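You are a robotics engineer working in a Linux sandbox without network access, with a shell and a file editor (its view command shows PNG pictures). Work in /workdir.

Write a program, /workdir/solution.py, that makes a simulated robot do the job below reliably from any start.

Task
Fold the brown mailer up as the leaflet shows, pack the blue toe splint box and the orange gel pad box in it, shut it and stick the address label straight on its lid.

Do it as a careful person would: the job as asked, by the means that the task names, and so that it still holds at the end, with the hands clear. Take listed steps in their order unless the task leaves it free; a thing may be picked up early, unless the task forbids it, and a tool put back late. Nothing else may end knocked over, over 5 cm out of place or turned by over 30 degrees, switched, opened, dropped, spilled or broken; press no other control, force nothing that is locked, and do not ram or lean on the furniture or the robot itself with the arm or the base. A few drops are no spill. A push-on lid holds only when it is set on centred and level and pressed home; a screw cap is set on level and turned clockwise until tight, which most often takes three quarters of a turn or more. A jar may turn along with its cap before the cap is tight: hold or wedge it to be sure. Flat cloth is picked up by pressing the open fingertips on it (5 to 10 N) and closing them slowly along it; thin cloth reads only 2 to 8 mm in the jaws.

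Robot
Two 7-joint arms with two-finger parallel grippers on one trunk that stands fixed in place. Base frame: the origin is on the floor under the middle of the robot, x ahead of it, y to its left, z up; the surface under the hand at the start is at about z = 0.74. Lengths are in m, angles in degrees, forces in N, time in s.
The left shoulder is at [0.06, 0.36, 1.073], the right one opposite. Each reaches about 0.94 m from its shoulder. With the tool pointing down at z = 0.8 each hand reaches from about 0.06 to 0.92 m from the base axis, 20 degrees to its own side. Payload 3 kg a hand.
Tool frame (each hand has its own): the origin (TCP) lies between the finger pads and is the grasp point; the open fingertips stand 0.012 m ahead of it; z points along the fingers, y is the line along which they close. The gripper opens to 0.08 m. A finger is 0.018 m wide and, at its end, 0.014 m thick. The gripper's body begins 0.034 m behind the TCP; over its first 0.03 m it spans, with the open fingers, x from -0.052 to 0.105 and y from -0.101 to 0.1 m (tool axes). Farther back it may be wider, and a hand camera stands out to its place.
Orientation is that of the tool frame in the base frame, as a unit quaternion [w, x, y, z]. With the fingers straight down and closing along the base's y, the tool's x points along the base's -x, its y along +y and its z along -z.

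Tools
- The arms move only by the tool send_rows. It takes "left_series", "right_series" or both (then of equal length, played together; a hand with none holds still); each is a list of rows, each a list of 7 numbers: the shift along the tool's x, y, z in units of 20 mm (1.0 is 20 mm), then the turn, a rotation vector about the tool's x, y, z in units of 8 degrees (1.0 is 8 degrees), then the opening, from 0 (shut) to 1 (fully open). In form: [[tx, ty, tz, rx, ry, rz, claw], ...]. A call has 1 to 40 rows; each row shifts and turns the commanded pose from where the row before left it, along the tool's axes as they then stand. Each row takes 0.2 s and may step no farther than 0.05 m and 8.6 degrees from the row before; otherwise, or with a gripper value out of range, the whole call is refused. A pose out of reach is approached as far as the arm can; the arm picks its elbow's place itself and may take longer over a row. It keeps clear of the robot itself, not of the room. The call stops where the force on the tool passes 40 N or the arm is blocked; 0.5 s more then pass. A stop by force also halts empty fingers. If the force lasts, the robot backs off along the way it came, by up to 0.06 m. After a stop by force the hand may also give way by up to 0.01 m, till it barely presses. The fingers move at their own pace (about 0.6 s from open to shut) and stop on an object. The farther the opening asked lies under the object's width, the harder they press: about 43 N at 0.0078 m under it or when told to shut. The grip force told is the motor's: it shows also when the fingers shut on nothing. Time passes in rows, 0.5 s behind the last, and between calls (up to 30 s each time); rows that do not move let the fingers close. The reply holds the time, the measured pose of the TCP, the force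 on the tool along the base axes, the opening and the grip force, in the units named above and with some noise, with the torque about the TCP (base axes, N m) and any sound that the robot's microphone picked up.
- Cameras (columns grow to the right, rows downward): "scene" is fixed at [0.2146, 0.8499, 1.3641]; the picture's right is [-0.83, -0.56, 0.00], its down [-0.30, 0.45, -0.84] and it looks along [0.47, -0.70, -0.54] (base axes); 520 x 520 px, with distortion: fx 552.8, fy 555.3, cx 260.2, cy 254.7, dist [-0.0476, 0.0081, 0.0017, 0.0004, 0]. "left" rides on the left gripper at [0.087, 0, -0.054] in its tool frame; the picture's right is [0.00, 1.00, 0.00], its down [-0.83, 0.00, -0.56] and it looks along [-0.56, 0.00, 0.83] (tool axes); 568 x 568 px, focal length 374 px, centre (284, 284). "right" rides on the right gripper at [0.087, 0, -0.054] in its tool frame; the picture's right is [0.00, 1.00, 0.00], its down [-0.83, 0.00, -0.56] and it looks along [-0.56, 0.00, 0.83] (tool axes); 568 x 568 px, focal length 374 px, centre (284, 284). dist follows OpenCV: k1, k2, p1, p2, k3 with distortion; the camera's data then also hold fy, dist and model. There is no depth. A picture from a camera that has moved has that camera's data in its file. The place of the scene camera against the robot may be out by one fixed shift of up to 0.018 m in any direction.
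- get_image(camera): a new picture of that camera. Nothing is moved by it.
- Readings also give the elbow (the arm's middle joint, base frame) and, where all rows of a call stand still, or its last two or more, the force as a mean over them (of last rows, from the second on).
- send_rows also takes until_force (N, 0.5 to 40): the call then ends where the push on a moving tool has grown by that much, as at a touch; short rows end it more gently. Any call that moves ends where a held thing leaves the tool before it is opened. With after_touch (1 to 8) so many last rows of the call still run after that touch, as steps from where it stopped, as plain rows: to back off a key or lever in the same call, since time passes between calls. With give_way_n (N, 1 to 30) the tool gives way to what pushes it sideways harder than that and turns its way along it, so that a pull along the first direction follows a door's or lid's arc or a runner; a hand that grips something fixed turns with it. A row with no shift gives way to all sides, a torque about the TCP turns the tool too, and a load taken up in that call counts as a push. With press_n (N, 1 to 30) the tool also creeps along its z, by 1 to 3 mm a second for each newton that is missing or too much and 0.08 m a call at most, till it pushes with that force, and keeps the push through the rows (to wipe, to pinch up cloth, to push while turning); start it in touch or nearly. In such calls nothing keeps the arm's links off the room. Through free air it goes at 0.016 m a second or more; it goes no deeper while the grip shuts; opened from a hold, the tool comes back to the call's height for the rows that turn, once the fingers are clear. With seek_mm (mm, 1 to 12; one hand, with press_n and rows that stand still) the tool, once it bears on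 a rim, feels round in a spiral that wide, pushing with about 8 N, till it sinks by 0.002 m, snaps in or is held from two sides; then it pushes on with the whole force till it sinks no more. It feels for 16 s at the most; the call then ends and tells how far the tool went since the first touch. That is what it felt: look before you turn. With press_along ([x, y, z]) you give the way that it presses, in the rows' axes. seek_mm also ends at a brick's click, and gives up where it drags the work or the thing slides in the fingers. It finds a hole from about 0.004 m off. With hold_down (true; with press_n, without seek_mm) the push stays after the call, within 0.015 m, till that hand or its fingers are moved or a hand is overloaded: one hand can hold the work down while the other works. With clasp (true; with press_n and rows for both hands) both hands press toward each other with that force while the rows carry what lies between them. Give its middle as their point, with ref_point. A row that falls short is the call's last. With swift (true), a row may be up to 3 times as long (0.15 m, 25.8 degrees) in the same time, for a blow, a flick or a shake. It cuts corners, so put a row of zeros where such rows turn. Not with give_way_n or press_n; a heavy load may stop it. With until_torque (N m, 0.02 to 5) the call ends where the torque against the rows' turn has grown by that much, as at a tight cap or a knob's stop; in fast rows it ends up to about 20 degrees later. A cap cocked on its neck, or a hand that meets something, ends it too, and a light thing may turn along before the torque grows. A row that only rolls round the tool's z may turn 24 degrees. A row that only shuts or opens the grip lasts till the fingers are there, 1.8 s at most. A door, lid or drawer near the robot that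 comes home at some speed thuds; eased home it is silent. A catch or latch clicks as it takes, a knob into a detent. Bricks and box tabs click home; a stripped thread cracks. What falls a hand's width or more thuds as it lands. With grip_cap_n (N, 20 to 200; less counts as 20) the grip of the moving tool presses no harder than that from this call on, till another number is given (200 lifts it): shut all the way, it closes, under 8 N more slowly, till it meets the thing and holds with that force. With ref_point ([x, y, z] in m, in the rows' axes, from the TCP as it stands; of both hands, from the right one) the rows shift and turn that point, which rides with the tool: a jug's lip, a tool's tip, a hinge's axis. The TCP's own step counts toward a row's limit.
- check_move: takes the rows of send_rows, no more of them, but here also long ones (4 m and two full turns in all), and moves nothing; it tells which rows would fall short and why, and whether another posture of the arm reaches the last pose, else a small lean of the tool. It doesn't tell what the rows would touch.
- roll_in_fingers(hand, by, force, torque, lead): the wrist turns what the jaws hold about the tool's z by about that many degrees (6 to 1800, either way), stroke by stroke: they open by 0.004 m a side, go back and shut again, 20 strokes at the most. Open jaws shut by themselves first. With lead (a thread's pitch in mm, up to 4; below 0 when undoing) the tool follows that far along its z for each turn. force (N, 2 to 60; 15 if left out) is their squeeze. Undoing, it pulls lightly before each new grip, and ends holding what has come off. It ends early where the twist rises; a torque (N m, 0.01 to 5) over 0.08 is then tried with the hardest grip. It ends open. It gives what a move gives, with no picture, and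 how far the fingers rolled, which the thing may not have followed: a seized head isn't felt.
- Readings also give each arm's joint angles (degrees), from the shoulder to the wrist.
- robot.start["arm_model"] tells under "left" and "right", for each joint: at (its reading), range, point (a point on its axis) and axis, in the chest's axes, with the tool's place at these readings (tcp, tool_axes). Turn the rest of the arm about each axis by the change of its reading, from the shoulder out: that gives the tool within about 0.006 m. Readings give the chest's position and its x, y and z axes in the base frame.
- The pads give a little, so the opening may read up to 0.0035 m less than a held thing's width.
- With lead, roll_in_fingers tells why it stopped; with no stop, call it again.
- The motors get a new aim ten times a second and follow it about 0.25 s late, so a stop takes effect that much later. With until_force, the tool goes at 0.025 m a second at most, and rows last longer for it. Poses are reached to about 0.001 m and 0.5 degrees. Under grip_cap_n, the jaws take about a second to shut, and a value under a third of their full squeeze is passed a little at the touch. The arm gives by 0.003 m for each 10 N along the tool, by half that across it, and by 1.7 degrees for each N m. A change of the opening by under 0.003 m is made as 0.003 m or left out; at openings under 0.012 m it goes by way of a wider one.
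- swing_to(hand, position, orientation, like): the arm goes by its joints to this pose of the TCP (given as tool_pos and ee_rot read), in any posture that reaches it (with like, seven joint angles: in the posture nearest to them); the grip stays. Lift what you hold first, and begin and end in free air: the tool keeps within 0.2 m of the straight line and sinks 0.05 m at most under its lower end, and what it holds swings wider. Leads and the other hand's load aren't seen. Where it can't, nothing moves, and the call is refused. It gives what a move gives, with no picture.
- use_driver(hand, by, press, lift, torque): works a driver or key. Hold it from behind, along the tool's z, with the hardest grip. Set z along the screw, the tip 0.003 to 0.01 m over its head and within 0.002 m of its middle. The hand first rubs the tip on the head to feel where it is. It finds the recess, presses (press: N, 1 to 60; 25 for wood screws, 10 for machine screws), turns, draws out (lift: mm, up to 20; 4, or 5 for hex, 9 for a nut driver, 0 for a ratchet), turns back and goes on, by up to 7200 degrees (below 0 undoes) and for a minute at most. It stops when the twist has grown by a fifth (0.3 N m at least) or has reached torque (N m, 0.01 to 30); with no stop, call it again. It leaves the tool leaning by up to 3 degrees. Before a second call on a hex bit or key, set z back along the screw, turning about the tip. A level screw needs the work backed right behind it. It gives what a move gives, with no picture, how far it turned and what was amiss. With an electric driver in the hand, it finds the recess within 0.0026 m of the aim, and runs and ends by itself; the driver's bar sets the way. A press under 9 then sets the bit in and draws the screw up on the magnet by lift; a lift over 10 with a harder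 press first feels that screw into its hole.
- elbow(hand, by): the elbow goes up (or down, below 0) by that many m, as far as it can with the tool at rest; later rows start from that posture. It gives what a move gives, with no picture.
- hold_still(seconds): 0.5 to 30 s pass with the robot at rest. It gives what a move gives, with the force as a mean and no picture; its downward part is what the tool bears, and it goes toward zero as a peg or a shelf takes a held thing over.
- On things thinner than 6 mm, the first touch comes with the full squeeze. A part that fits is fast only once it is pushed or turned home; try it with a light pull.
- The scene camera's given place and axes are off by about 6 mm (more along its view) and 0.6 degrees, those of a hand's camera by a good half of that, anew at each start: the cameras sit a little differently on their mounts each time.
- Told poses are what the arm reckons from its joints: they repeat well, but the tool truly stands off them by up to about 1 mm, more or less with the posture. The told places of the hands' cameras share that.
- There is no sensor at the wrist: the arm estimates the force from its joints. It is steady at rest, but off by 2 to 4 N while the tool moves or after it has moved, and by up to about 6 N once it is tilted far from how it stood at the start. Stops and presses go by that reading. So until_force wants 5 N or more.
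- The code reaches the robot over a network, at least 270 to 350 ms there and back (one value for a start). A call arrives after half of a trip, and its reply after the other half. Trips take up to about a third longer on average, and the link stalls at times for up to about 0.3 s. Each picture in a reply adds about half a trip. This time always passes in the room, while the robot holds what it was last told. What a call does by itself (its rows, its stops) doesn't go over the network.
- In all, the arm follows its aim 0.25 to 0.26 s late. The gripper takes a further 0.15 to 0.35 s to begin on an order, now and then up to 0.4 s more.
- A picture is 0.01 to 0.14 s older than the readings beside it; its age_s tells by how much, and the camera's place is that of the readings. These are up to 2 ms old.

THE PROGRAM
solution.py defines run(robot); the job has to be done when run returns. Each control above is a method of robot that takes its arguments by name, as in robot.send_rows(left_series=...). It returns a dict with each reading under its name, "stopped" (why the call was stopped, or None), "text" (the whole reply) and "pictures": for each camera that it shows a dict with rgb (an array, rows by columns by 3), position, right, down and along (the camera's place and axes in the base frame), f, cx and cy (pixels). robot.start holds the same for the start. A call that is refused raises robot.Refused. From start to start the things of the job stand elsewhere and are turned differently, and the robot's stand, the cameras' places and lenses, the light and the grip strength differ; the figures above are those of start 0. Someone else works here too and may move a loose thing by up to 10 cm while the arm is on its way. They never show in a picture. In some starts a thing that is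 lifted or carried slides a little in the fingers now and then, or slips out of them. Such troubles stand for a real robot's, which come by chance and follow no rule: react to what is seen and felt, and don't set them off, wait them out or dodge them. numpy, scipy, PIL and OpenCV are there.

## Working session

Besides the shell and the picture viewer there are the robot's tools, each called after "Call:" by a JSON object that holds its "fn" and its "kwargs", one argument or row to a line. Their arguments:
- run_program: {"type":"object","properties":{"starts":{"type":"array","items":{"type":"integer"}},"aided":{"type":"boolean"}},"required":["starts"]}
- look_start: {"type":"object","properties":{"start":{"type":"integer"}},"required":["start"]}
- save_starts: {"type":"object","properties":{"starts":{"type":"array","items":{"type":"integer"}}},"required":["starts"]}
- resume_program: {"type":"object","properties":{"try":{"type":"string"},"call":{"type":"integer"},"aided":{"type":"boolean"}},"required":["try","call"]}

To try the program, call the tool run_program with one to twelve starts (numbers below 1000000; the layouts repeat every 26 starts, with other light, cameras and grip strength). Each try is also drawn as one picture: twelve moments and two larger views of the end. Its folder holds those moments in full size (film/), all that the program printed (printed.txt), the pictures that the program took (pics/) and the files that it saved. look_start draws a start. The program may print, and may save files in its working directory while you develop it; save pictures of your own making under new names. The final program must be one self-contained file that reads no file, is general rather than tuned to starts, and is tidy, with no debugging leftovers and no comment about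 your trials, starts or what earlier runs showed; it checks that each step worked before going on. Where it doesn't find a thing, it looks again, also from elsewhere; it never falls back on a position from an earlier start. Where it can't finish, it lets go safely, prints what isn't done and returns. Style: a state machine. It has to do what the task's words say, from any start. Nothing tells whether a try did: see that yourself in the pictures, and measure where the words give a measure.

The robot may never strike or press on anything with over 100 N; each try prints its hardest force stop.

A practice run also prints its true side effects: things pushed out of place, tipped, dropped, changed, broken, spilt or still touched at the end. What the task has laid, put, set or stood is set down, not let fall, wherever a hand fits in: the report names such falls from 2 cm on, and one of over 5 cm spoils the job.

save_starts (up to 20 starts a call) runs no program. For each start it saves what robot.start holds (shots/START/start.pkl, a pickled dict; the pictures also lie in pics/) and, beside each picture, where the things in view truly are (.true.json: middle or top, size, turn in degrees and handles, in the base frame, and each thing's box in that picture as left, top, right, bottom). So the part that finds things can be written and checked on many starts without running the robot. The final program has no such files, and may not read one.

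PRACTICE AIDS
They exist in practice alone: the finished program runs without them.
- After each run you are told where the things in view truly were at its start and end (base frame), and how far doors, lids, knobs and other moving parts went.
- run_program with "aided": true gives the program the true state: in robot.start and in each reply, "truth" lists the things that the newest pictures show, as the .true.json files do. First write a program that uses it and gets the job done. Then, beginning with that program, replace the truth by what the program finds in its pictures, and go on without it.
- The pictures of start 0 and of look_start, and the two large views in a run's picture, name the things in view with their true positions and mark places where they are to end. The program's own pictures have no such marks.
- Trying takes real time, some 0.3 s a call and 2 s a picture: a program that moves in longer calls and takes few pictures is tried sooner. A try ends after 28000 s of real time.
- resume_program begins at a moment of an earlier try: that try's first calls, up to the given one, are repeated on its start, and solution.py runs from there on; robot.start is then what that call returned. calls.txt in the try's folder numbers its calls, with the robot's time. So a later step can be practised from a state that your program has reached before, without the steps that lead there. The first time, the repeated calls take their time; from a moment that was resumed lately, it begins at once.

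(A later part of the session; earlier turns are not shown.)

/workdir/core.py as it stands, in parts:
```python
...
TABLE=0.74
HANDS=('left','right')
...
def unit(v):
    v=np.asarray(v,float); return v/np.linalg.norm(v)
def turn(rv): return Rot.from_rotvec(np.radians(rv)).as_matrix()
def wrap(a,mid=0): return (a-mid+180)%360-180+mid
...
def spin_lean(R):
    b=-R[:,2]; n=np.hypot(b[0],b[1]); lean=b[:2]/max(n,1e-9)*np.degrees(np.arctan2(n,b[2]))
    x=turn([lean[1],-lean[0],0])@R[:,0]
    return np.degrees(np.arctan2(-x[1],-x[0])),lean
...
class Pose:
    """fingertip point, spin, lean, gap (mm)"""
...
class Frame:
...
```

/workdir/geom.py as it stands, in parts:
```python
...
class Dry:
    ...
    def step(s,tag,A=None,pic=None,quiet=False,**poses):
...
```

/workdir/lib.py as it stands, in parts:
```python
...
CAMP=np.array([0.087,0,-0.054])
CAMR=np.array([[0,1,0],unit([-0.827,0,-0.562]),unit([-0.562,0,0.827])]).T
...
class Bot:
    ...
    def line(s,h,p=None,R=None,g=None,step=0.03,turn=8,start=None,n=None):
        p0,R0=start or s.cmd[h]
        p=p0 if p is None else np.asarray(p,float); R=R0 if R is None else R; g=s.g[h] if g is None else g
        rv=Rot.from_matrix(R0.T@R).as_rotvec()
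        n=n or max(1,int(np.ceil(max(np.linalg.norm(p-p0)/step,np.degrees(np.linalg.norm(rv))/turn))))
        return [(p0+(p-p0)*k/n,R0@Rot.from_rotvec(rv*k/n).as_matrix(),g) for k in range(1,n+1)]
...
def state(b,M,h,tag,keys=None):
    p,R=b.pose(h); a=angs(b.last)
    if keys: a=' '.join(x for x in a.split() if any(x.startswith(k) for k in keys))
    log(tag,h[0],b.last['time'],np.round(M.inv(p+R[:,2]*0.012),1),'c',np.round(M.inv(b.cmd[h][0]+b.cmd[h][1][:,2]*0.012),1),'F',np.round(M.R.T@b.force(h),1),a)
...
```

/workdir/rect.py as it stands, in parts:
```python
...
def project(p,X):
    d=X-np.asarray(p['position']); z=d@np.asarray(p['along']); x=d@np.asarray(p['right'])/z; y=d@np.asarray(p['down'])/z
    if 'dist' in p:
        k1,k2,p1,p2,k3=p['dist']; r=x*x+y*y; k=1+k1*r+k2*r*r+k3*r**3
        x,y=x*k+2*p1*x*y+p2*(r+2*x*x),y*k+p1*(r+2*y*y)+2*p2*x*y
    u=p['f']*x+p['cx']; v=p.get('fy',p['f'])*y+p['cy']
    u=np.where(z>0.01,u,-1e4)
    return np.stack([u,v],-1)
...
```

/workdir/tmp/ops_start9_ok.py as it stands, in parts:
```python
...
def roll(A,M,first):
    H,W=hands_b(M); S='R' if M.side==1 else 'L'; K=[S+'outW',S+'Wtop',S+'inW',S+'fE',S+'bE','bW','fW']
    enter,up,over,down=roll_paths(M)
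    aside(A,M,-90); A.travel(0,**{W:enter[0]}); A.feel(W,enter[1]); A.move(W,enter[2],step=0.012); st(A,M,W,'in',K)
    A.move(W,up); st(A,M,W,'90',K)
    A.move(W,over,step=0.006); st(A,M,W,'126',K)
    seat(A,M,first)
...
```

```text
truly, at the end (base frame, m): brown mailer middle [0.639, 0.002, 0.741], turned -8.0 degrees; blue toe splint box middle [0.618, 0.373, 0.749], turned 10.0 degrees; brown mailer inside top [0.639, 0.006, 0.743], turned -8.0 degrees; orange gel pad box middle [0.491, 0.326, 0.748], turned 107.0 degrees; address label middle [0.516, -0.268, 0.815], turned -118.0 degrees; label feeder middle [0.555, -0.288, 0.777], turned -118.0 degrees; brown mailer left lid wing middle [0.56, 0.189, 0.741], turned to 0.0 degrees (shut 90.0, open 0.0); brown mailer tuck flap middle [0.675, 0.254, 0.741], turned to -0.0 degrees (shut 90.0, open 0.0); brown mailer left back ear middle [0.537, 0.104, 0.741], turned to 0.0 degrees (shut 90.0, open 0.0); brown mailer left front ear middle [0.513, -0.066, 0.741], turned to -0.0 degrees (shut 90.0, open 0.0); brown mailer lid middle [0.663, 0.173, 0.741], turned to -0.0 degrees (shut 90.0, open 0.0); brown mailer front wall middle [0.627, -0.083, 0.741], turned to 0.0 degrees (shut 90.0, open 0.0); brown mailer left inner wall middle [0.45, 0.03, 0.741], turned to 0.0 degrees (shut 90.0, open 0.0); brown mailer left wall top middle [0.483, 0.025, 0.741], turned to 0.0 degrees (shut 90.0, open 0.0); brown mailer back wall middle [0.651, 0.089, 0.741], turned to -0.0 degrees (shut 90.0, open 0.0); brown mailer left outer wall middle [0.516, 0.02, 0.741], turned to -0.0 degrees (shut 90.0, open 0.0)
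truly, parts that move: brown mailer front wall turns from 90 (shut) to 0 (open) degrees: 0 at the start, 0 to 0 on the way, 0 at the end; brown mailer right front ear turns from 90 (shut) to 0 (open) degrees: -0 at the start, -0 to -0 on the way, -0 at the end; brown mailer left front ear turns from 90 (shut) to 0 (open) degrees: -0 at the start, -0 to -0 on the way, -0 at the end; brown mailer right outer wall turns from 90 (shut) to 0 (open) degrees: -0 at the start, -0 to -0 on the way, -0 at the end; brown mailer left lid wing turns from 90 (shut) to 0 (open) degrees: 0 at the start, 0 to 0 on the way, 0 at the end; brown mailer left outer wall turns from 90 (shut) to 0 (open) degrees: -0 at the start, -0 to -0 on the way, -0 at the end; brown mailer right wall top turns from 90 (shut) to 0 (open) degrees: 0 at the start, 0 to 0 on the way, 0 at the end; brown mailer tuck flap turns from 90 (shut) to 0 (open) degrees: -0 at the start, -0 to -0 on the way, -0 at the end

start 8: the program ran to its end; ended at 29 s after 21 calls; force stops 0; side effects: none; picture: runs/067_start8/film.png
truly, at the start (base frame, m): brown mailer middle [0.62, 0.112, 0.741], turned -167.0 degrees; blue toe splint box middle [0.563, 0.429, 0.749], turned 107.0 degrees; brown mailer inside top [0.621, 0.108, 0.743], turned -167.0 degrees; orange gel pad box middle [0.801, 0.289, 0.748], turned 56.0 degrees; address label middle [0.601, -0.273, 0.815], turned -103.0 degrees; label feeder middle [0.643, -0.282, 0.777], turned -103.0 degrees; brown mailer right lid wing middle [0.556, -0.08, 0.741], turned to 0.0 degrees (shut 90.0, open 0.0); brown mailer tuck flap middle [0.676, -0.136, 0.741], turned to -0.0 degrees (shut 90.0, open 0.0); brown mailer right front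 ear middle [0.489, 0.17, 0.741], turned to -0.0 degrees (shut 90.0, open 0.0); brown mailer front wall middle [0.601, 0.197, 0.741], turned to 0.0 degrees (shut 90.0, open 0.0); brown mailer lid middle [0.658, -0.056, 0.741], turned to -0.0 degrees (shut 90.0, open 0.0); brown mailer right back ear middle [0.527, 0.003, 0.741], turned to 0.0 degrees (shut 90.0, open 0.0); brown mailer back wall middle [0.639, 0.027, 0.741], turned to -0.0 degrees (shut 90.0, open 0.0); brown mailer left lid wing middle [0.76, -0.034, 0.741], turned to 0.0 degrees (shut 90.0, open 0.0); brown mailer left front ear middle [0.713, 0.221, 0.741], turned to -0.0 degrees (shut 90.0, open 0.0); brown mailer right outer wall middle [0.499, 0.085, 0.741], turned to -0.0 degrees (shut 90.0, open 0.0)
truly, at the end (base frame, m): brown mailer middle [0.62, 0.112, 0.741], turned -167.0 degrees; blue toe splint box middle [0.563, 0.429, 0.749], turned 107.0 degrees; brown mailer inside top [0.621, 0.108, 0.743], turned -167.0 degrees; orange gel pad box middle [0.801, 0.289, 0.748], turned 56.0 degrees; address label middle [0.601, -0.273, 0.815], turned -103.0 degrees; brown mailer left front ear middle [0.713, 0.221, 0.741], turned to -0.0 degrees (shut 90.0, open 0.0); label feeder middle [0.643, -0.282, 0.777], turned -103.0 degrees; brown mailer left inner wall middle [0.806, 0.154, 0.741], turned to 0.0 degrees (shut 90.0, open 0.0); brown mailer left wall top middle [0.774, 0.147, 0.741], turned to 0.0 degrees (shut 90.0, open 0.0); brown mailer left outer wall middle [0.741, 0.139, 0.741], turned to -0.0 degrees (shut 90.0, open 0.0); brown mailer front wall middle [0.601, 0.197, 0.741], turned to 0.0 degrees (shut 90.0, open 0.0); brown mailer tuck flap middle [0.676, -0.136, 0.741],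 turned to -0.0 degrees (shut 90.0, open 0.0); brown mailer left back ear middle [0.751, 0.054, 0.741], turned to 0.0 degrees (shut 90.0, open 0.0); brown mailer right lid wing middle [0.556, -0.08, 0.741], turned to 0.0 degrees (shut 90.0, open 0.0); leaflet middle [1.05, 0.159, 0.873], turned -92.0 degrees; brown mailer lid middle [0.658, -0.056, 0.741], turned to -0.0 degrees (shut 90.0, open 0.0)
truly, parts that move: brown mailer right lid wing turns from 90 (shut) to 0 (open) degrees: 0 at the start, 0 to 0 on the way, 0 at the end; brown mailer tuck flap turns from 90 (shut) to 0 (open) degrees: -0 at the start, -0 to -0 on the way, -0 at the end; brown mailer right front ear turns from 90 (shut) to 0 (open) degrees: -0 at the start, -0 to -0 on the way, -0 at the end; brown mailer front wall turns from 90 (shut) to 0 (open) degrees: 0 at the start, 0 to 0 on the way, 0 at the end; brown mailer lid turns from 90 (shut) to 0 (open) degrees: -0 at the start, -0 to -0 on the way, -0 at the end; brown mailer right back ear turns from 90 (shut) to 0 (open) degrees: 0 at the start, 0 to 0 on the way, 0 at the end; brown mailer back wall turns from 90 (shut) to 0 (open) degrees: -0 at the start, -0 to -0 on the way, -0 at the end; brown mailer left lid wing turns from 90 (shut) to 0 (open) degrees: 0 at the start, 0 to 0 on the way, 0 at the end

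start 9: the program ran to its end; ended at 30 s after 21 calls; force stops 0; side effects: none; picture: runs/067_start9/film.png
truly, at the start (base frame, m): brown mailer middle [0.536, 0.162, 0.741], turned -81.0 degrees; blue toe splint box middle [0.604, 0.457, 0.749], turned 46.0 degrees; brown mailer inside top [0.54, 0.163, 0.743], turned -81.0 degrees; orange gel pad box middle [0.804, 0.395, 0.748], turned 15.0 degrees; address label middle [0.719, -0.194, 0.815], turned -58.0 degrees; brown mailer left inner wall middle [0.507, 0.351, 0.741], turned to 0.0 degrees (shut 90.0, open 0.0); brown mailer left wall top middle [0.512, 0.318, 0.741], turned to 0.0 degrees (shut 90.0, open 0.0); brown mailer left outer wall middle [0.517, 0.285, 0.741], turned to -0.0 degrees (shut 90.0, open 0.0); brown mailer left back ear middle [0.603, 0.289, 0.741], turned to 0.0 degrees (shut 90.0, open 0.0); brown mailer left front ear middle [0.434, 0.263, 0.741], turned to -0.0 degrees (shut 90.0, open 0.0); brown mailer right inner wall middle [0.565, -0.027, 0.741], turned to 0.0 degrees (shut 90.0, open 0.0); brown mailer right wall top middle [0.56, 0.006, 0.741], turned to 0.0 degrees (shut 90.0, open 0.0); brown mailer right outer wall middle [0.555, 0.04, 0.741], turned to -0.0 degrees (shut 90.0, open 0.0); brown mailer right back ear middle [0.638, 0.062, 0.741], turned to 0.0 degrees (shut 90.0, open 0.0); brown mailer left lid wing middle [0.691, 0.292, 0.741], turned to 0.0 degrees (shut 90.0, open 0.0); label feeder middle [0.755, -0.172, 0.777], turned -58.0 degrees
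truly, at the end (base frame, m): brown mailer middle [0.536, 0.162, 0.741], turned -81.0 degrees; blue toe splint box middle [0.604, 0.457, 0.749], turned 46.0 degrees; brown mailer inside top [0.54, 0.163, 0.743], turned -81.0 degrees; orange gel pad box middle [0.804, 0.395, 0.748], turned 15.0 degrees; address label middle [0.719, -0.194, 0.815], turned -58.0 degrees; brown mailer left lid wing middle [0.691, 0.292, 0.741], turned to 0.0 degrees (shut 90.0, open 0.0); label feeder middle [0.755, -0.172, 0.777], turned -58.0 degrees; brown mailer left back ear middle [0.603, 0.289, 0.741], turned to 0.0 degrees (shut 90.0, open 0.0); brown mailer tuck flap middle [0.787, 0.201, 0.741], turned to -0.0 degrees (shut 90.0, open 0.0); brown mailer lid middle [0.707, 0.189, 0.741], turned to -0.0 degrees (shut 90.0, open 0.0); brown mailer left inner wall middle [0.507, 0.351, 0.741], turned to 0.0 degrees (shut 90.0, open 0.0); brown mailer right inner wall middle [0.565, -0.027, 0.741], turned to 0.0 degrees (shut 90.0, open 0.0); brown mailer back wall middle [0.622, 0.176, 0.741], turned to -0.0 degrees (shut 90.0, open 0.0); brown mailer left wall top middle [0.512, 0.318, 0.741], turned to 0.0 degrees (shut 90.0, open 0.0); brown mailer left outer wall middle [0.517, 0.285, 0.741], turned to -0.0 degrees (shut 90.0, open 0.0); brown mailer right wall top middle [0.56, 0.006, 0.741], turned to 0.0 degrees (shut 90.0, open 0.0)
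truly, parts that move: brown mailer left inner wall turns from 90 (shut) to 0 (open) degrees: 0 at the start, 0 to 0 on the way, 0 at the end; brown mailer left wall top turns from 90 (shut) to 0 (open) degrees: 0 at the start, 0 to 0 on the way, 0 at the end; brown mailer left outer wall turns from 90 (shut) to 0 (open) degrees: -0 at the start, -0 to -0 on the way, -0 at the end; brown mailer left back ear turns from 90 (shut) to 0 (open) degrees: 0 at the start, 0 to 0 on the way, 0 at the end; brown mailer left front ear turns from 90 (shut) to 0 (open) degrees: -0 at the start, -0 to -0 on the way, -0 at the end; brown mailer right inner wall turns from 90 (shut) to 0 (open) degrees: 0 at the start, 0 to 0 on the way, 0 at the end; brown mailer right wall top turns from 90 (shut) to 0 (open) degrees: 0 at the start, 0 to 0 on the way, 0 at the end; brown mailer right outer wall turns from 90 (shut) to 0 (open) degrees: -0 at the start, -0 to -0 on the way, -0 at the end

start 10: the program ran to its end; ended at 28 s after 21 calls; force stops 0; side effects: none; picture: runs/067_start10/film.png
truly, at the start (base frame, m): brown mailer middle [0.539, 0.107, 0.741], turned -85.0 degrees; blue toe splint box middle [0.55, 0.437, 0.749], turned 19.0 degrees; brown mailer inside top [0.543, 0.107, 0.743], turned -85.0 degrees; orange gel pad box middle [0.754, 0.361, 0.748], turned -117.0 degrees; address label middle [0.662, -0.206, 0.815], turned -68.0 degrees; brown mailer right front ear middle [0.464, -0.015, 0.741], turned to -0.0 degrees (shut 90.0, open 0.0); brown mailer front wall middle [0.452, 0.099, 0.741], turned to -0.0 degrees (shut 90.0, open 0.0); brown mailer right outer wall middle [0.55, -0.017, 0.741], turned to -0.0 degrees (shut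 90.0, open 0.0); brown mailer right wall top middle [0.553, -0.05, 0.741], turned to 0.0 degrees (shut 90.0, open 0.0); brown mailer right inner wall middle [0.556, -0.083, 0.741], turned to 0.0 degrees (shut 90.0, open 0.0); brown mailer left inner wall middle [0.521, 0.297, 0.741], turned to 0.0 degrees (shut 90.0, open 0.0); brown mailer left wall top middle [0.524, 0.264, 0.741], turned to 0.0 degrees (shut 90.0, open 0.0); brown mailer left outer wall middle [0.527, 0.23, 0.741], turned to -0.0 degrees (shut 90.0, open 0.0); brown mailer left back ear middle [0.614, 0.229, 0.741], turned to 0.0 degrees (shut 90.0, open 0.0); brown mailer right back ear middle [0.634, 0.0, 0.741], turned to 0.0 degrees (shut 90.0, open 0.0); brown mailer left front ear middle [0.443, 0.214, 0.741], turned to -0.0 degrees (shut 90.0, open 0.0)
truly, at the end (base frame, m): brown mailer middle [0.539, 0.107, 0.741], turned -85.0 degrees; blue toe splint box middle [0.55, 0.437, 0.749], turned 19.0 degrees; brown mailer inside top [0.543, 0.107, 0.743], turned -85.0 degrees; orange gel pad box middle [0.754, 0.361, 0.748], turned -117.0 degrees; address label middle [0.662, -0.206, 0.815], turned -68.0 degrees; label feeder middle [0.702, -0.19, 0.777], turned -68.0 degrees; brown mailer left lid wing middle [0.702, 0.227, 0.741], turned to 0.0 degrees (shut 90.0, open 0.0); brown mailer left back ear middle [0.614, 0.229, 0.741], turned to 0.0 degrees (shut 90.0, open 0.0); brown mailer left inner wall middle [0.521, 0.297, 0.741], turned to 0.0 degrees (shut 90.0, open 0.0); brown mailer left wall top middle [0.524, 0.264, 0.741], turned to 0.0 degrees (shut 90.0, open 0.0); brown mailer right inner wall middle [0.556, -0.083, 0.741], turned to 0.0 degrees (shut 90.0, open 0.0);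 brown mailer left outer wall middle [0.527, 0.23, 0.741], turned to -0.0 degrees (shut 90.0, open 0.0); brown mailer right wall top middle [0.553, -0.05, 0.741], turned to 0.0 degrees (shut 90.0, open 0.0); brown mailer lid middle [0.71, 0.123, 0.741], turned to -0.0 degrees (shut 90.0, open 0.0); brown mailer tuck flap middle [0.792, 0.13, 0.741], turned to -0.0 degrees (shut 90.0, open 0.0); brown mailer right back ear middle [0.634, 0.0, 0.741], turned to 0.0 degrees (shut 90.0, open 0.0)
truly, parts that move: brown mailer right front ear turns from 90 (shut) to 0 (open) degrees: -0 at the start, -0 to -0 on the way, -0 at the end; brown mailer front wall turns from 90 (shut) to 0 (open) degrees: -0 at the start, -0 to -0 on the way, -0 at the end; brown mailer right outer wall turns from 90 (shut) to 0 (open) degrees: -0 at the start, -0 to -0 on the way, -0 at the end; brown mailer right wall top turns from 90 (shut) to 0 (open) degrees: 0 at the start, 0 to 0 on the way, 0 at the end; brown mailer right inner wall turns from 90 (shut) to 0 (open) degrees: 0 at the start, 0 to 0 on the way, 0 at the end; brown mailer left inner wall turns from 90 (shut) to 0 (open) degrees: 0 at the start, 0 to 0 on the way, 0 at the end; brown mailer left wall top turns from 90 (shut) to 0 (open) degrees: 0 at the start, 0 to 0 on the way, 0 at the end; brown mailer left outer wall turns from 90 (shut) to 0 (open) degrees: -0 at the start, -0 to -0 on the way, -0 at the end

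start 11: the program ran to its end; ended at 28 s after 21 calls; force stops 0; side effects: none; picture: runs/067_start11/film.png
truly, at the start (base frame, m): brown mailer middle [0.574, 0.065, 0.741], turned 86.0 degrees; blue toe splint box middle [0.658, 0.56, 0.749], turned 75.0 degrees; brown mailer inside top [0.57, 0.065, 0.743], turned 86.0 degrees; orange gel pad box middle [0.675, 0.332, 0.748], turned -163.0 degrees; address label middle [0.742, -0.239, 0.815], turned -105.0 degrees; brown mailer left lid wing middle [0.394, -0.028, 0.741], turned to 0.0 degrees (shut 90.0, open 0.0); brown mailer left back ear middle [0.481, -0.044, 0.741], turned to 0.0 degrees (shut 90.0, open 0.0); brown mailer lid middle [0.401, 0.076, 0.741], turned to -0.0 degrees (shut 90.0, open 0.0); brown mailer right inner wall middle [0.585, 0.256, 0.741], turned to 0.0 degrees (shut 90.0, open 0.0); brown mailer back wall middle [0.487, 0.071, 0.741], turned to -0.0 degrees (shut 90.0, open 0.0); brown mailer tuck flap middle [0.32, 0.081, 0.741], turned to -0.0 degrees (shut 90.0, open 0.0); brown mailer left outer wall middle [0.566, -0.059, 0.741], turned to -0.0 degrees (shut 90.0, open 0.0); brown mailer left wall top middle [0.564, -0.092, 0.741], turned to 0.0 degrees (shut 90.0, open 0.0); brown mailer right wall top middle [0.583, 0.223, 0.741], turned to 0.0 degrees (shut 90.0, open 0.0); brown mailer left inner wall middle [0.562, -0.126, 0.741], turned to 0.0 degrees (shut 90.0, open 0.0); brown mailer right back ear middle [0.495, 0.185, 0.741], turned to 0.0 degrees (shut 90.0, open 0.0)
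truly, at the end (base frame, m): brown mailer middle [0.574, 0.065, 0.741], turned 86.0 degrees; blue toe splint box middle [0.658, 0.56, 0.749], turned 75.0 degrees; brown mailer inside top [0.57, 0.065, 0.743], turned 86.0 degrees; orange gel pad box middle [0.675, 0.332, 0.748], turned -163.0 degrees; address label middle [0.742, -0.239, 0.815], turned -105.0 degrees; brown mailer right inner wall middle [0.585, 0.256, 0.741], turned to 0.0 degrees (shut 90.0, open 0.0); brown mailer right wall top middle [0.583, 0.223, 0.741], turned to 0.0 degrees (shut 90.0, open 0.0); label feeder middle [0.784, -0.25, 0.777], turned -105.0 degrees; brown mailer right outer wall middle [0.581, 0.189, 0.741], turned to -0.0 degrees (shut 90.0, open 0.0); brown mailer right front ear middle [0.666, 0.175, 0.741], turned to -0.0 degrees (shut 90.0, open 0.0); brown mailer right back ear middle [0.495, 0.185, 0.741], turned to 0.0 degrees (shut 90.0, open 0.0); brown mailer left inner wall middle [0.562, -0.126, 0.741], turned to 0.0 degrees (shut 90.0, open 0.0); brown mailer left front ear middle [0.652, -0.055, 0.741], turned to -0.0 degrees (shut 90.0, open 0.0); brown mailer left wall top middle [0.564, -0.092, 0.741], turned to 0.0 degrees (shut 90.0, open 0.0); brown mailer front wall middle [0.66, 0.06, 0.741], turned to 0.0 degrees (shut 90.0, open 0.0); brown mailer right lid wing middle [0.407, 0.18, 0.741], turned to 0.0 degrees (shut 90.0, open 0.0)
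truly, parts that move: brown mailer left lid wing turns from 90 (shut) to 0 (open) degrees: 0 at the start, 0 to 0 on the way, 0 at the end; brown mailer left back ear turns from 90 (shut) to 0 (open) degrees: 0 at the start, 0 to 0 on the way, 0 at the end; brown mailer lid turns from 90 (shut) to 0 (open) degrees: -0 at the start, -0 to -0 on the way, -0 at the end; brown mailer right inner wall turns from 90 (shut) to 0 (open) degrees: 0 at the start, 0 to 0 on the way, 0 at the end; brown mailer back wall turns from 90 (shut) to 0 (open) degrees: -0 at the start, -0 to -0 on the way, -0 at the end; brown mailer tuck flap turns from 90 (shut) to 0 (open) degrees: -0 at the start, -0 to -0 on the way, -0 at the end; brown mailer left outer wall turns from 90 (shut) to 0 (open) degrees: -0 at the start, -0 to -0 on the way, -0 at the end; brown mailer left wall top turns from 90 (shut) to 0 (open) degrees: 0 at the start, 0 to 0 on the way, 0 at the end

start 12: the program ran to its end; ended at 29 s after 21 calls; force stops 0; side effects: none; picture: runs/067_start12/film.png
truly, at the start (base frame, m): brown mailer middle [0.62, 0.03, 0.741], turned -56.0 degrees; blue toe splint box middle [0.496, 0.373, 0.749], turned 87.0 degrees; brown mailer inside top [0.624, 0.032, 0.743], turned -56.0 degrees; orange gel pad box middle [0.709, 0.339, 0.748], turned 144.0 degrees; address label middle [0.692, -0.341, 0.815], turned -65.0 degrees; brown mailer left inner wall middle [0.514, 0.189, 0.741], turned to 0.0 degrees (shut 90.0, open 0.0); brown mailer left wall top middle [0.532, 0.161, 0.741], turned to 0.0 degrees (shut 90.0, open 0.0); brown mailer right front ear middle [0.613, -0.113, 0.741], turned to -0.0 degrees (shut 90.0, open 0.0); brown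 mailer left outer wall middle [0.551, 0.133, 0.741], turned to -0.0 degrees (shut 90.0, open 0.0); brown mailer left back ear middle [0.627, 0.173, 0.741], turned to 0.0 degrees (shut 90.0, open 0.0); brown mailer right wall top middle [0.708, -0.101, 0.741], turned to 0.0 degrees (shut 90.0, open 0.0); brown mailer right outer wall middle [0.689, -0.073, 0.741], turned to -0.0 degrees (shut 90.0, open 0.0); brown mailer right inner wall middle [0.727, -0.129, 0.741], turned to 0.0 degrees (shut 90.0, open 0.0); brown mailer left front ear middle [0.485, 0.078, 0.741], turned to -0.0 degrees (shut 90.0, open 0.0); label feeder middle [0.731, -0.323, 0.777], turned -65.0 degrees; brown mailer front wall middle [0.548, -0.018, 0.741], turned to 0.0 degrees (shut 90.0, open 0.0)
truly, at the end (base frame, m): brown mailer middle [0.62, 0.03, 0.741], turned -56.0 degrees; blue toe splint box middle [0.496, 0.373, 0.749], turned 87.0 degrees; brown mailer inside top [0.624, 0.032, 0.743], turned -56.0 degrees; orange gel pad box middle [0.709, 0.339, 0.748], turned 144.0 degrees; address label middle [0.692, -0.341, 0.815], turned -65.0 degrees; label feeder middle [0.731, -0.323, 0.777], turned -65.0 degrees; brown mailer left lid wing middle [0.706, 0.213, 0.741], turned to 0.0 degrees (shut 90.0, open 0.0); brown mailer left back ear middle [0.627, 0.173, 0.741], turned to 0.0 degrees (shut 90.0, open 0.0); brown mailer left inner wall middle [0.514, 0.189, 0.741], turned to 0.0 degrees (shut 90.0, open 0.0); brown mailer left wall top middle [0.532, 0.161, 0.741], turned to 0.0 degrees (shut 90.0, open 0.0); brown mailer lid middle [0.764, 0.126, 0.741], turned to -0.0 degrees (shut 90.0, open 0.0); brown mailer tuck flap middle [0.831, 0.171, 0.741], turned to -0.0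 degrees (shut 90.0, open 0.0); brown mailer left outer wall middle [0.551, 0.133, 0.741], turned to -0.0 degrees (shut 90.0, open 0.0); brown mailer back wall middle [0.693, 0.078, 0.741], turned to -0.0 degrees (shut 90.0, open 0.0); brown mailer right inner wall middle [0.727, -0.129, 0.741], turned to 0.0 degrees (shut 90.0, open 0.0); brown mailer right front ear middle [0.613, -0.113, 0.741], turned to -0.0 degrees (shut 90.0, open 0.0)
truly, parts that move: brown mailer left inner wall turns from 90 (shut) to 0 (open) degrees: 0 at the start, 0 to 0 on the way, 0 at the end; brown mailer left wall top turns from 90 (shut) to 0 (open) degrees: 0 at the start, 0 to 0 on the way, 0 at the end; brown mailer right front ear turns from 90 (shut) to 0 (open) degrees: -0 at the start, -0 to -0 on the way, -0 at the end; brown mailer left outer wall turns from 90 (shut) to 0 (open) degrees: -0 at the start, -0 to -0 on the way, -0 at the end; brown mailer left back ear turns from 90 (shut) to 0 (open) degrees: 0 at the start, 0 to 0 on the way, 0 at the end; brown mailer right wall top turns from 90 (shut) to 0 (open) degrees: 0 at the start, 0 to 0 on the way, 0 at the end; brown mailer right outer wall turns from 90 (shut) to 0 (open) degrees: -0 at the start, -0 to -0 on the way, -0 at the end; brown mailer right inner wall turns from 90 (shut) to 0 (open) degrees: 0 at the start, 0 to 0 on the way, 0 at the end
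```

```bash
cd /workdir && cat > data.py <<'EOF'
import pickle, glob, numpy as np
def load(k):
    d,t=pickle.load(open(glob.glob('/workdir/runs/06[67]_start%d/survey.pkl'%k)[0],'rb')); return d,t
FLAT={'left inner wall':(-161.1,0),'left wall top':(-154.3,0),'left outer wall':(-93.2,0),'right inner wall':(161.1,0),'right wall top':(154.3,0),'right outer wall':(93.2,0),'lid':(0,117.9),'tuck flap':(0,227),'back wall':(0,56.5),'front wall':(0,-56.5)}
def true_pose(t):
    P=[(0,0)];Q=[t['brown mailer']['centre'][:2]]
    for k,v in FLAT.items():
        if 'brown mailer '+k in t: P.append(v); Q.append(t['brown mailer '+k]['pivot'][:2])
    P=np.array(P)/1000;Q=np.array(Q); a=(P-P.mean(0))@[1,1j]; b=(Q-Q.mean(0))@[1,1j]; r=(b*a.conj()).sum(); r/=abs(r)
    c=Q.mean(0)@[1,1j]-r*(P.mean(0)@[1,1j]); return np.array([c.real,c.imag]),np.degrees(np.angle(r))
EOF
cat > v1.py <<'EOF'
from data import *; from core import *; from rect import project
for k in range(13):
    d,t=load(k); c,yaw=true_pose(t); M=Frame(c,yaw)
    for h in HANDS:
        o=[]
        for hh,p,r in d:
            if hh!=h: continue
            def col(X):
                q=project(p,np.array(X)); ok=(q>3).all(1)&(q[:,0]<564)&(q[:,1]<370); q=q[ok].astype(int)
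                return np.median(p['rgb'][q[:,1],q[:,0]],0).astype(int) if len(q)>5 else None
            b=col([M.at(u,v,3) for u in range(-70,71,10) for v in range(-100,260,10)])
            g=col([X for X in [M.at(s*u,v,0) for s in(-1,1) for u in range(150,230,10) for v in list(range(70,200,10))+list(range(-130,-70,10))] if X[0]>0.46])
            o.append((b,g))
        f=lambda x:'-' if x is None else '%d,%d,%d'%tuple(x)
        G=[]
        for n,i in (('blue toe splint box',10),('orange gel pad box',12)):
            if h=='left':
                p=d[i][1]; F=Frame(t[n]['centre'],t[n]['yaw']); q=project(p,np.array([F.at(u,v,17) for u in range(-40,41,4) for v in range(-20,21,2)])).astype(int); x=p['rgb'][q[:,1],q[:,0]].astype(int); s=(x[:,0]-x[:,2])*(1 if i==12 else -1); G.append(f(np.median(x[s>np.percentile(s,60)],0)))
        print(k,h[0],' '.join('%s/%s'%(f(b),f(g)) for b,g in o[:4]),*G)
EOF
python3 v1.py
```

```text
0 l 133,110,81/120,119,122 133,109,81/133,132,136 144,119,88/140,140,143 127,103,76/133,132,136 22,41,79 173,91,29
0 r 165,142,106/162,167,172 163,139,104/170,175,180 154,132,98/157,161,164 147,125,93/143,147,150
1 l 131,107,80/136,136,139 148,123,91/140,141,144 144,119,88/118,118,120 139,116,86/157,158,161 24,43,83 189,100,31
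1 r 162,137,101/155,159,160 129,108,79/122,124,126 136,114,83/142,145,147 158,133,100/138,141,144
2 l 168,140,103/138,140,142 149,123,90/139,139,142 144,119,88/151,153,155 148,122,89/135,136,139 27,48,89 190,100,31
2 r 132,110,78/127,129,130 145,120,87/151,153,153 136,113,81/140,141,142 125,103,73/117,118,119
3 l 140,122,90/109,115,117 132,113,83/128,133,136 126,109,79/119,124,127 137,116,85/131,136,139 19,36,68 160,86,26
3 r 170,145,106/139,143,143 140,118,86/139,143,143 167,142,104/167,171,172 162,136,100/133,135,135
4 l -/150,158,166 148,128,98/142,150,158 140,121,93/130,138,145 129,112,85/134,142,149 23,44,83 160,87,28
4 r 150,133,101/140,150,157 131,114,87/133,142,148 140,123,94/141,150,157 135,117,89/122,130,137
5 l 147,128,101/135,143,155 155,135,107/148,157,170 158,138,109/140,148,160 152,132,105/163,173,187 25,48,95 191,106,36
5 r 146,121,92/143,143,150 138,113,86/141,141,148 140,116,88/138,138,144 123,100,76/118,119,125
6 l 147,123,85/111,113,108 157,131,90/142,143,138 160,134,92/136,137,130 129,106,73/115,115,110 24,43,75 180,95,26
6 r 183,151,104/168,166,160 149,121,83/157,155,150 165,135,92/176,174,167 140,113,78/130,128,123
7 l 152,130,96/145,149,152 163,140,104/145,150,152 175,151,112/144,148,151 137,115,85/138,143,146 26,48,88 190,103,32
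7 r 197,159,113/190,182,178 169,136,95/152,146,142 160,129,90/155,149,146 170,136,95/157,150,147
8 l 168,149,115/- 174,154,120/170,179,189 157,139,108/140,148,156 150,133,102/158,168,177 33,58,110 218,124,44
8 r 189,166,130/185,194,204 161,141,110/156,163,171 160,140,109/155,162,170 169,147,116/161,168,176
9 l 157,137,103/154,162,169 162,142,107/167,175,183 155,136,103/158,166,172 142,124,94/144,152,158 23,45,86 221,124,43
9 r 170,145,109/174,179,186 160,136,102/161,163,170 172,146,109/184,188,194 169,144,109/170,173,178
10 l 147,132,105/114,125,138 131,117,94/139,151,166 129,115,92/138,150,164 132,119,95/127,139,153 21,43,88 187,107,38
10 r 122,110,84/123,134,142 115,103,79/114,126,133 115,103,79/118,130,136 116,104,79/114,125,131
11 l 179,148,108/161,159,161 190,157,116/187,185,187 177,147,107/168,166,168 171,141,103/170,168,170 33,56,102 215,114,36
11 r 180,153,113/182,185,187 164,139,102/155,158,161 176,150,110/180,184,184 164,138,101/164,168,169
12 l 172,143,101/144,143,139 168,139,97/164,163,161 149,123,86/145,144,142 146,121,84/136,136,133 23,41,73 216,113,33
12 r 194,167,120/178,183,183 185,157,113/177,180,179 202,173,125/198,202,201 183,156,112/172,175,174
```

```bash
cd /workdir && cat > vis.py <<'EOF'
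from core import *
from scipy.optimize import least_squares
from scipy.ndimage import map_coordinates
CARD=3.0
def oblong(u0,u1,v0,v1): return [(u0,v0),(u1,v0),(u1,v1),(u0,v1)]
def mailer_panels():
    """name: (parent, point on the hinge, outward direction, outline), flat, in mm"""
    P={'base':(None,None,None,oblong(-93.2,93.2,-56.5,56.5)),
       'front':('base',(0,-56.5),(0,-1),oblong(-90,90,-116.5,-56.5)),
       'back':('base',(0,56.5),(0,1),oblong(-90,90,56.5,117.9)),
       'lid':('back',(0,117.9),(0,1),oblong(-82,82,117.9,227)),
       'tuck':('lid',(0,227),(0,1),[(-77.5,227),(77.5,227),(77.5,263),(72,276),(60,281),(-60,281),(-72,276),(-77.5,263)])}
    ear=[(0,2.5),(47,2.5),(51,6),(51,43),(26,57.5),(0,58)]
    wing=[(0,2),(10,4),(22,11),(33,22),(44,37),(50,48),(51,84),(0,104)]
    for s in (1,-1):
        def add(name,parent,u,outline): P[name,s]=(parent,(s*u,0),(s,0),[(s*a,b) for a,b in outline])
        add('front ear','front',89.9,[(89.9+a,-56.5-b) for a,b in ear])
        add('back ear','back',89.9,[(89.9+a,56.5+b) for a,b in ear])
        add('wing','lid',82,[(82+a,117.9+b) for a,b in wing])
        add('outer','base',93.2,oblong(93.2,154.3,-57.5,57.5))
        add('top',('outer',s),154.3,oblong(154.3,161.1,-54,54))
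        add('inner',('top',s),161.1,[(161.1,-54),(220,-51),(220,51),(161.1,54)])
    return P
class Shape:
    """hinged prisms; its state is a dict with x, y (mm), yaw and the hinge angles"""
    def __init__(s,panels,low,high,step=6):
        s.panels=panels; s.low=low; s.high=high; pts=[]
        for i,(_,_,_,outline) in enumerate(panels.values()):
            o=np.array(outline,float); nxt=np.roll(o,-1,0); sense=np.sign((o[:,0]*nxt[:,1]-o[:,1]*nxt[:,0]).sum())
            for a,b in zip(o,nxt):
                n=max(1,int(np.linalg.norm(b-a)/step)); t=unit(b-a)
                pts+=[(i,*(a+(b-a)*k),*t,sense*t[1],-sense*t[0]) for k in (np.arange(n)+.5)/n]
        pts=np.array(pts); s.owner=pts[:,0].astype(int); s.rim,s.along,s.out=pts[:,1:3],pts[:,3:5],pts[:,5:7]
    def frames(s,state):
        T={None:(turn([0,0,state['yaw']]),np.array([state['x'],state['y'],TABLE*1000]))}
        for name,(parent,hinge,out,_) in s.panels.items():
            R,t=T[parent]
            if state.get(name):
                Q=turn(np.array([out[1],-out[0],0])*state[name]); h=np.array([*hinge,CARD/2]); R,t=R@Q,t+R@(h-Q@h)
            T[name]=R,t
        return np.array([T[n][0] for n in s.panels])/1000,np.array([T[n][1] for n in s.panels])/1000
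    def place(s,frames,owner,uv,w): return np.einsum('nij,nj->ni',frames[0][owner],np.c_[uv,np.broadcast_to(w,len(uv))])+frames[1][owner]
    def corners(s,state):
        F=s.frames(state)
        return [np.vstack([s.place(F,[i]*len(p[3]),np.array(p[3]),w) for w in (s.low,s.high)]) for i,p in enumerate(s.panels.values())]
    def contour(s,view,state):
        """rim points on the silhouette: index, height, pixel, outward normal"""
        F=s.frames(state); px=lambda uv,w: view.pixel(s.place(F,s.owner,uv,w))
        mid=(s.low+s.high)/2; p=px(s.rim,mid); t=px(s.rim+s.along,mid)-p; n=np.c_[t[:,1],-t[:,0]]/(np.linalg.norm(t,axis=1)[:,None]+1e-9)
        n*=np.sign(((px(s.rim+s.out,mid)-p)*n).sum(1))[:,None]
        lo,hi=px(s.rim,s.low),px(s.rim,s.high); top=((hi-lo)*n).sum(1)>0; p=np.where(top[:,None],hi,lo)
        body=view.paint(s.corners(state))
        keep=np.flatnonzero((sample(body,p+2.5*n)<.01)&(sample(body,p+6*n)<.01)&(sample(view.free,p)>.99))
        return keep,np.where(top,s.high,s.low)[keep],p[keep],n[keep]
def slab(length,width,low,high): return Shape({'body':(None,None,None,oblong(-length/2,length/2,-width/2,width/2))},low,high,4)
MAILER=Shape(mailer_panels(),0,CARD)
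def sample(image,p,order=1): return map_coordinates(image,[p[...,1]-.5,p[...,0]-.5],order=order,cval=0)
def hand_parts(q):
    g=q.gap/2
    boxes=[(-33,33,-104,104,-260,-33),(-56,-28,-20,20,-85,-42),(25,116,-20,20,-100,-46)]
    boxes+=[(-11,11,s*(g-2),s*(g+d),z0,z1) for s in (1,-1) for d,z0,z1 in ((17,-7,14),(28,-36,-7))]
    return [q.p+np.array([(x,y,z) for x in b[:2] for y in b[2:4] for z in b[4:]])@q.R.T/1000 for b in boxes]
class View:
    def __init__(s,hand,picture,poses,mount,white):
        s.hand=hand; s.mount=mount; s.eye=np.array(picture['position']); s.axes=np.array([picture[k] for k in ('right','down','along')]).T
        s.f=picture['f']; s.centre=np.array([picture['cx'],picture['cy']]); s.rgb=picture['rgb']; s.size=s.rgb.shape[:2]
        parts=[x for h in HANDS for x in hand_parts(poses[h])[3 if h==hand else 0:]]
        s.free=1-cv2.dilate(s.paint(parts),np.ones((11,11))); s.free[:4]=s.free[-4:]=s.free[:,:4]=s.free[:,-4:]=0
        rgb=cv2.GaussianBlur(s.rgb.astype(np.float32),(0,0),0.8)
        if hand not in white: white[hand]=s.table_colour(rgb)
        rgb/=white[hand]; s.light=rgb.mean(2); s.warm=(rgb[...,0]-rgb[...,2])/(3*s.light+0.05)
    def table_colour(s,rgb):
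        x,y=np.meshgrid(np.arange(.5,.8,.004),np.arange(-.55,.55,.004)); p=s.pixel(np.c_[x.ravel(),y.ravel(),np.full(x.size,TABLE)])
        p=p[sample(s.free,p,0)>0].astype(int); c=rgb[p[:,1],p[:,0]]
        return np.median(c[(np.ptp(c,axis=1)<0.25*c.max(1))&(c.max(1)>80)],0)
    def local(s,X):
        m=s.mount[s.hand]; return (X-s.eye)@(s.axes@turn(m[3:]))-m[:3]/1000
    def pixel(s,X):
        c=s.local(X); return s.centre+s.f*c[...,:2]/np.maximum(c[...,2:],1e-3)
    def ground(s,p,z):
        m=s.mount[s.hand]; R=s.axes@turn(m[3:]); eye=s.eye+R@m[:3]/1000; d=np.c_[(p-s.centre)/s.f,np.ones(len(p))]@R.T
        return eye+d*((z-eye[2])/np.minimum(d[:,2],-1e-3))[:,None]
    def paint(s,solids):
        image=np.zeros(s.size,np.uint8)
        for X in solids:
            if s.local(X)[:,2].max()>0.01: cv2.fillConvexPoly(image,cv2.convexHull(np.int32(np.clip(s.pixel(X)-.5,-3e4,3e4)*8)),1,shift=3)
        return image.astype(np.float32)
def brown(view): return np.clip(np.minimum(view.warm/0.15,(0.4-view.warm)/0.1),0,1)
def match(view,mask,p,n,reach):
    """offset along each normal at which the mask steps down, and whether there is such a step"""
    r=np.arange(-reach-5,reach+5.1,.5); m=sample(mask,p[:,None]+r[:,None]*n[:,None]); seen=sample(view.free,p[:,None]+r[:,None]*n[:,None],0)
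    c=np.cumsum(m,1); i=np.arange(10,len(r)-10); step=(2*c[:,i]-c[:,i-10]-c[:,i+10])/10
    step*=seen[:,i]*seen[:,i-10]*seen[:,i+10]
    k=(step*(1-0.3*abs(r[i])/reach)).argmax(1); j=np.arange(len(p)); good=step[j,k]>0.5; k=k+10
    inside,outside=(c[j,k-6]-c[j,k-10])/4,(c[j,k+10]-c[j,k+6])/4
    level=((c[j,k+6]-c[j,k-6])/12-outside)/np.maximum(inside-outside,0.1)
    return r[k]+0.25+6*(level-.5),good
def fit(shape,views,masks,state,spread,reaches=(16,8,4,3),mounts=None):
    """adjusts the entries of state named in spread; returns the new state and the share of the contour that was found"""
    keys=list(spread); x0=np.array([state.get(k,0.) for k in keys]); sigma=np.array([spread[k] for k in keys],float); x=x0.copy(); hands=list(mounts or ())
    for h in hands: x0=np.r_[x0,np.zeros(6)]; x=np.r_[x,mounts[h]]; sigma=np.r_[sigma,[3]*3,[.35]*3]
    def unpack(x):
        for i,h in enumerate(hands): mounts[h]=x[len(keys)+6*i:][:6].copy()
        return {**state,**dict(zip(keys,x))}
    for reach in reaches:
        found=[]; total=0
        for view,mask in zip(views,masks):
            i,w,p,n=shape.contour(view,unpack(x)); d,good=match(view,mask,p,n,reach); total+=len(i)
            found.append((view,i[good],w[good],n[good],((p*n).sum(1)+d)[good]))
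        def misfit(x):
            F=shape.frames(unpack(x))
            return np.concatenate([(v.pixel(shape.place(F,shape.owner[i],shape.rim[i],w))*n).sum(1)-to for v,i,w,n,to in found])
        def cost(x):
            e=misfit(x); scale=reach/4
            return np.r_[np.sign(e)*scale*np.sqrt(np.log1p((e/scale)**2)),(x-x0)/sigma]
        x=least_squares(cost,x,x_scale=sigma,max_nfev=12).x
    e=misfit(x); fit.debug=found,e
    return unpack(x),(abs(e)<2).sum()/max(total,30)
def search(shape,views,masks,state,reach,turns,step=12,swing=6):
    """coarse search round state for the place where the inside of the contour lies on the mask and its outside off it"""
    g=np.arange(-reach,reach+1,step); shift=np.stack([*np.meshgrid(g,g),np.zeros((len(g),len(g)))],-1).reshape(-1,1,3)/1000
    yaws=np.arange(-turns,turns+1,swing); score=np.zeros((len(yaws),len(shift))); F=shape.frames(state); c=F[1][0]
    for view,mask in zip(views,masks):
        vote=(cv2.GaussianBlur(mask,(0,0),3)-.5)*view.free; k=np.arange(0,len(shape.rim),4)
        X=[shape.place(F,shape.owner[k],shape.rim[k]+d*step*shape.out[k],shape.high) for d in (-1,1)]
        free=~covered(shape,state,view,X[1])
        X=np.vstack([X[0][free],X[1][free]]); sign=np.repeat([1,-1],free.sum())
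        for j,a in enumerate(yaws): score[j]+=sample(vote,view.pixel(c+(X-c)@turn([0,0,a]).T+shift),0)@sign
    j,i=np.unravel_index(score.argmax(),score.shape)
    return {**state,'x':state['x']+shift[i,0,0]*1000,'y':state['y']+shift[i,0,1]*1000,'yaw':state['yaw']+yaws[j]}
def covered(shape,state,view,X):
    p=view.pixel(X); hulls=[cv2.convexHull(view.pixel(c).astype(np.float32)) for c in shape.corners(state)]
    return np.array([any(cv2.pointPolygonTest(h,(float(a),float(b)),False)>0 for h in hulls) for a,b in p])
def overlay(view,shape,state,im=None):
    im=view.rgb[:,:,::-1].copy() if im is None else im; im[(view.free==0)&(np.indices(view.size).sum(0)%6==0)]=(255,0,255)
    for p in shape.contour(view,state)[2]: cv2.circle(im,tuple(np.int32((p-.5)*8).tolist()),8,(0,255,0),-1,shift=3)
    return im
EOF
cat >> data.py <<'EOF'
from vis import *
def poses(r):
    o={}
    for h in HANDS:
        q=r[h+'_ee_rot']; R=Rot.from_quat([*q[1:],q[0]]).as_matrix(); o[h]=Pose(np.array(r[h+'_tool_pos'])+0.012*R[:,2],*spin_lean(R),r[h+'_opening']*1000)
    return o
def views(k):
    d,t=load(k); mount={h:np.zeros(6) for h in HANDS}; white={}
    return [View(h,p,poses(r),mount,white) for h,p,r in d],t,mount
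def save(ims,cols=4,size=480):
    ims=[cv2.resize(i,(size,size),interpolation=cv2.INTER_AREA) for i in ims]; ims+=[ims[0]*0]*(-len(ims)%cols); cv2.imwrite('/workdir/tmp/a.png',np.vstack([np.hstack(ims[i:i+cols]) for i in range(0,len(ims),cols)]))
EOF
cat > v2.py <<'EOF'
from data import *; import time,sys
res={}; out={}
for k in range(13):
    V,t,mount=views(k); c,yaw=true_pose(t); t0=time.time()
    s=search(MAILER,V[:2],[brown(v) for v in V[:2]],{'x':620,'y':60,'yaw':0},260,180); t1=time.time()
    s0=dict(s); W=V[:8]; masks=[brown(v) for v in W]
    s,q=fit(MAILER,W,masks,s,{'x':50,'y':50,'yaw':20},(24,12)); s1=dict(s)
    s,q=fit(MAILER,W,masks,s,{'x':50,'y':50,'yaw':20},(12,6,4,3),mounts=mount)
    found,e=fit.debug; j=0
    for v,i,w,n,to in found:
        dist=np.linalg.norm(v.eye-MAILER.place(MAILER.frames(s),MAILER.owner[i],MAILER.rim[i],w),axis=1)
        for a,b in zip(i,e[j:j+len(i)]*dist*1000/v.f): res.setdefault(a,[]).append(-b)
        j+=len(i)
    err=lambda s:np.round([s['x']-c[0]*1000,s['y']-c[1]*1000,wrap(s['yaw']-yaw)],1)
    print(k,err(s0),err(s1),err(s),'q%.2f mad%.2f'%(q,np.median(abs(e))),np.round(mount['left'],1),np.round(mount['right'],1),'%.1f %.1f'%(t1-t0,time.time()-t1))
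    out[k]=(s,mount)
    if k==5: save([overlay(v,MAILER,s) for v in W])
pickle.dump(out,open('tmp/cal.pkl','wb'))
im=np.full((1300,1400,3),255,np.uint8); px=lambda p:(int(700+3*p[0]),int(900-3*p[1]))
for a,b in res.items():
    if len(b)>8: p=MAILER.rim[a]; cv2.circle(im,px(p),2,(0,0,0),-1); cv2.line(im,px(p),px(p+MAILER.out[a]*np.median(b)*10),(0,0,255),2)
cv2.imwrite('tmp/b.png',im)
EOF
python3 v2.py
```

```text
Traceback (most recent call last):
  File "/workdir/v2.py", line 4, in <module>
    V,t,mount=views(k); c,yaw=true_pose(t); t0=time.time()
              ~~~~~^^^
  File "/workdir/data.py", line 19, in views
    return [View(h,p,poses(r),mount,white) for h,p,r in d],t,mount
                     ~~~~~^^^
  File "/workdir/data.py", line 15, in poses
    q=r[h+'_ee_rot']; R=Rot.from_quat([*q[1:],q[0]]).as_matrix(); o[h]=Pose(np.array(r[h+'_tool_pos'])+0.012*R[:,2],*spin_lean(R),r[h+'_opening']*1000)
      ~^^^^^^^^^^^^^
KeyError: 'left_ee_rot'
```

```bash
cd /workdir && cat >> data.py <<'EOF'
from lib import CAMP,CAMR
def cam_pose(p,gap=80):
    R=np.array([p['right'],p['down'],p['along']]).T@CAMR.T; return Pose(np.array(p['position'])-R@CAMP+0.012*R[:,2],*spin_lean(R),gap)
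def views(k,mount=None):
    d,t=load(k); mount=mount or {h:np.zeros(6) for h in HANDS}; white={}
    return [View(h,p,{'left':cam_pose(d[i//2*2][1]),'right':cam_pose(d[i//2*2+1][1])},mount,white) for i,(h,p,r) in enumerate(d)],t,mount
EOF
python3 v2.py
```

```text
0 [ 1.9 -1.4 -2. ] [1.4 2.4 0.1] [0.5 0.2 0.2] q0.90 mad0.49 [-0.4  4.3  0.7  0.1 -0.1 -0.1] [-1.7 -1.5  5.9 -0.2  0.2 -0.2] 1.7 0.5
1 [ 4.8 -0.7  0.9] [-0.7  0.4  0.2] [-1.  -0.5  0. ] q0.94 mad0.47 [-1.8 -2.9  6.8 -0.2  0.1  0.2] [-2.8 -4.3 -3.7  0.1  0.2  0.2] 1.4 0.5
2 [ 9.7 -0.9  3.2] [ 1.1  0.9 -0. ] [ 0.6 -0.2  0.1] q0.92 mad0.49 [-2.2 -2.   5.7 -0.1 -0.1  0.2] [-1.9 -1.1  1.9  0.1  0.1 -0.1] 1.5 0.4
3 [ 0.8 -1.1  0.2] [-0.9 -0.6  0.3] [-1.1  0.5 -0. ] q0.94 mad0.41 [ 0.  -0.5  8.7 -0.3  0.3  0.2] [-1.6  0.1  7.8 -0.   0.1 -0. ] 1.5 0.5
4 [-8.4 -0.3 -2.9] [ 1.1 -1.4  0.1] [-0.4  0.3  0.1] q0.94 mad0.38 [-2.4 -0.2  1.1  0.1 -0.1 -0.1] [ 0.8  0.6  4.5 -0.4  0.1  0.2] 1.5 0.4
5 [ 6.1 -5.2 -0.2] [-1.1  0.3 -0.2] [ 0.1 -0.  -0.1] q0.94 mad0.41 [ 1.6 -0.2  0.7  0.   0.2  0.1] [-2.1  0.5 -6.8  0.1  0.2 -0.2] 1.5 0.4
6 [1.  5.3 1.2] [-0.9  2.1 -0.2] [-0.2 -1.1 -0.3] q0.96 mad0.48 [ 1.7 -0.6 10.6 -0.  -0.2  0.5] [-0.4 -2.4  1.7  0.3 -0.5  0.4] 1.5 0.5
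7 [-2.9  1.6  2.1] [-2.2  1.5 -0. ] [-0.8  0.1 -0.1] q0.95 mad0.45 [ 3.5  2.7  2.2 -0.4 -0.4  0.1] [-1.6  0.5  4.6 -0.   0.1  0. ] 1.5 0.5
8 [ 4.2 -0.  -0.8] [-0.9  1.2  0.2] [-0.6  0.2 -0. ] q0.95 mad0.40 [-2.7  2.6  4.5  0.2 -0.1 -0. ] [-3.1 -1.6  2.6 -0.1  0.3  0.7] 1.4 0.4
9 [ 4.  -2.4 -2.8] [ 1.7 -1.9 -0.2] [ 1.2 -0.5 -0.3] q0.92 mad0.50 [ 1.9  0.   3.4  0.2 -0.3  0.3] [ 1.5  2.4  6.7 -0.6  0.   0.2] 1.4 0.5
10 [1.3 4.9 0.8] [-0.   0.5 -0.3] [-0.5  0.1 -0.1] q0.92 mad0.47 [ 0.3 -2.1  2.2 -0.1 -0.3 -0.2] [-0.4 -0.1 -5.5  0.  -0.2  0.3] 1.4 0.4
11 [ 2.4 -1.1 -2.5] [ 0.7  0.6 -0.2] [ 0.4 -0.4 -0.1] q0.86 mad0.42 [-2.8  0.2 -1.8 -0.1 -0.   0.1] [ 0.1 -2.6  0.6 -0.2 -0.3  0.1] 1.5 0.5
12 [ 3.9 -1.7  2.2] [ 1.1 -0.1 -0.2] [ 0.9 -0.2 -0.2] q0.92 mad0.47 [ 1.7 -0.8  1.2 -0.2 -0.2  0.1] [ 0.5  2.9 -4.8  0.2  0.3 -0.1] 1.6 0.5
```

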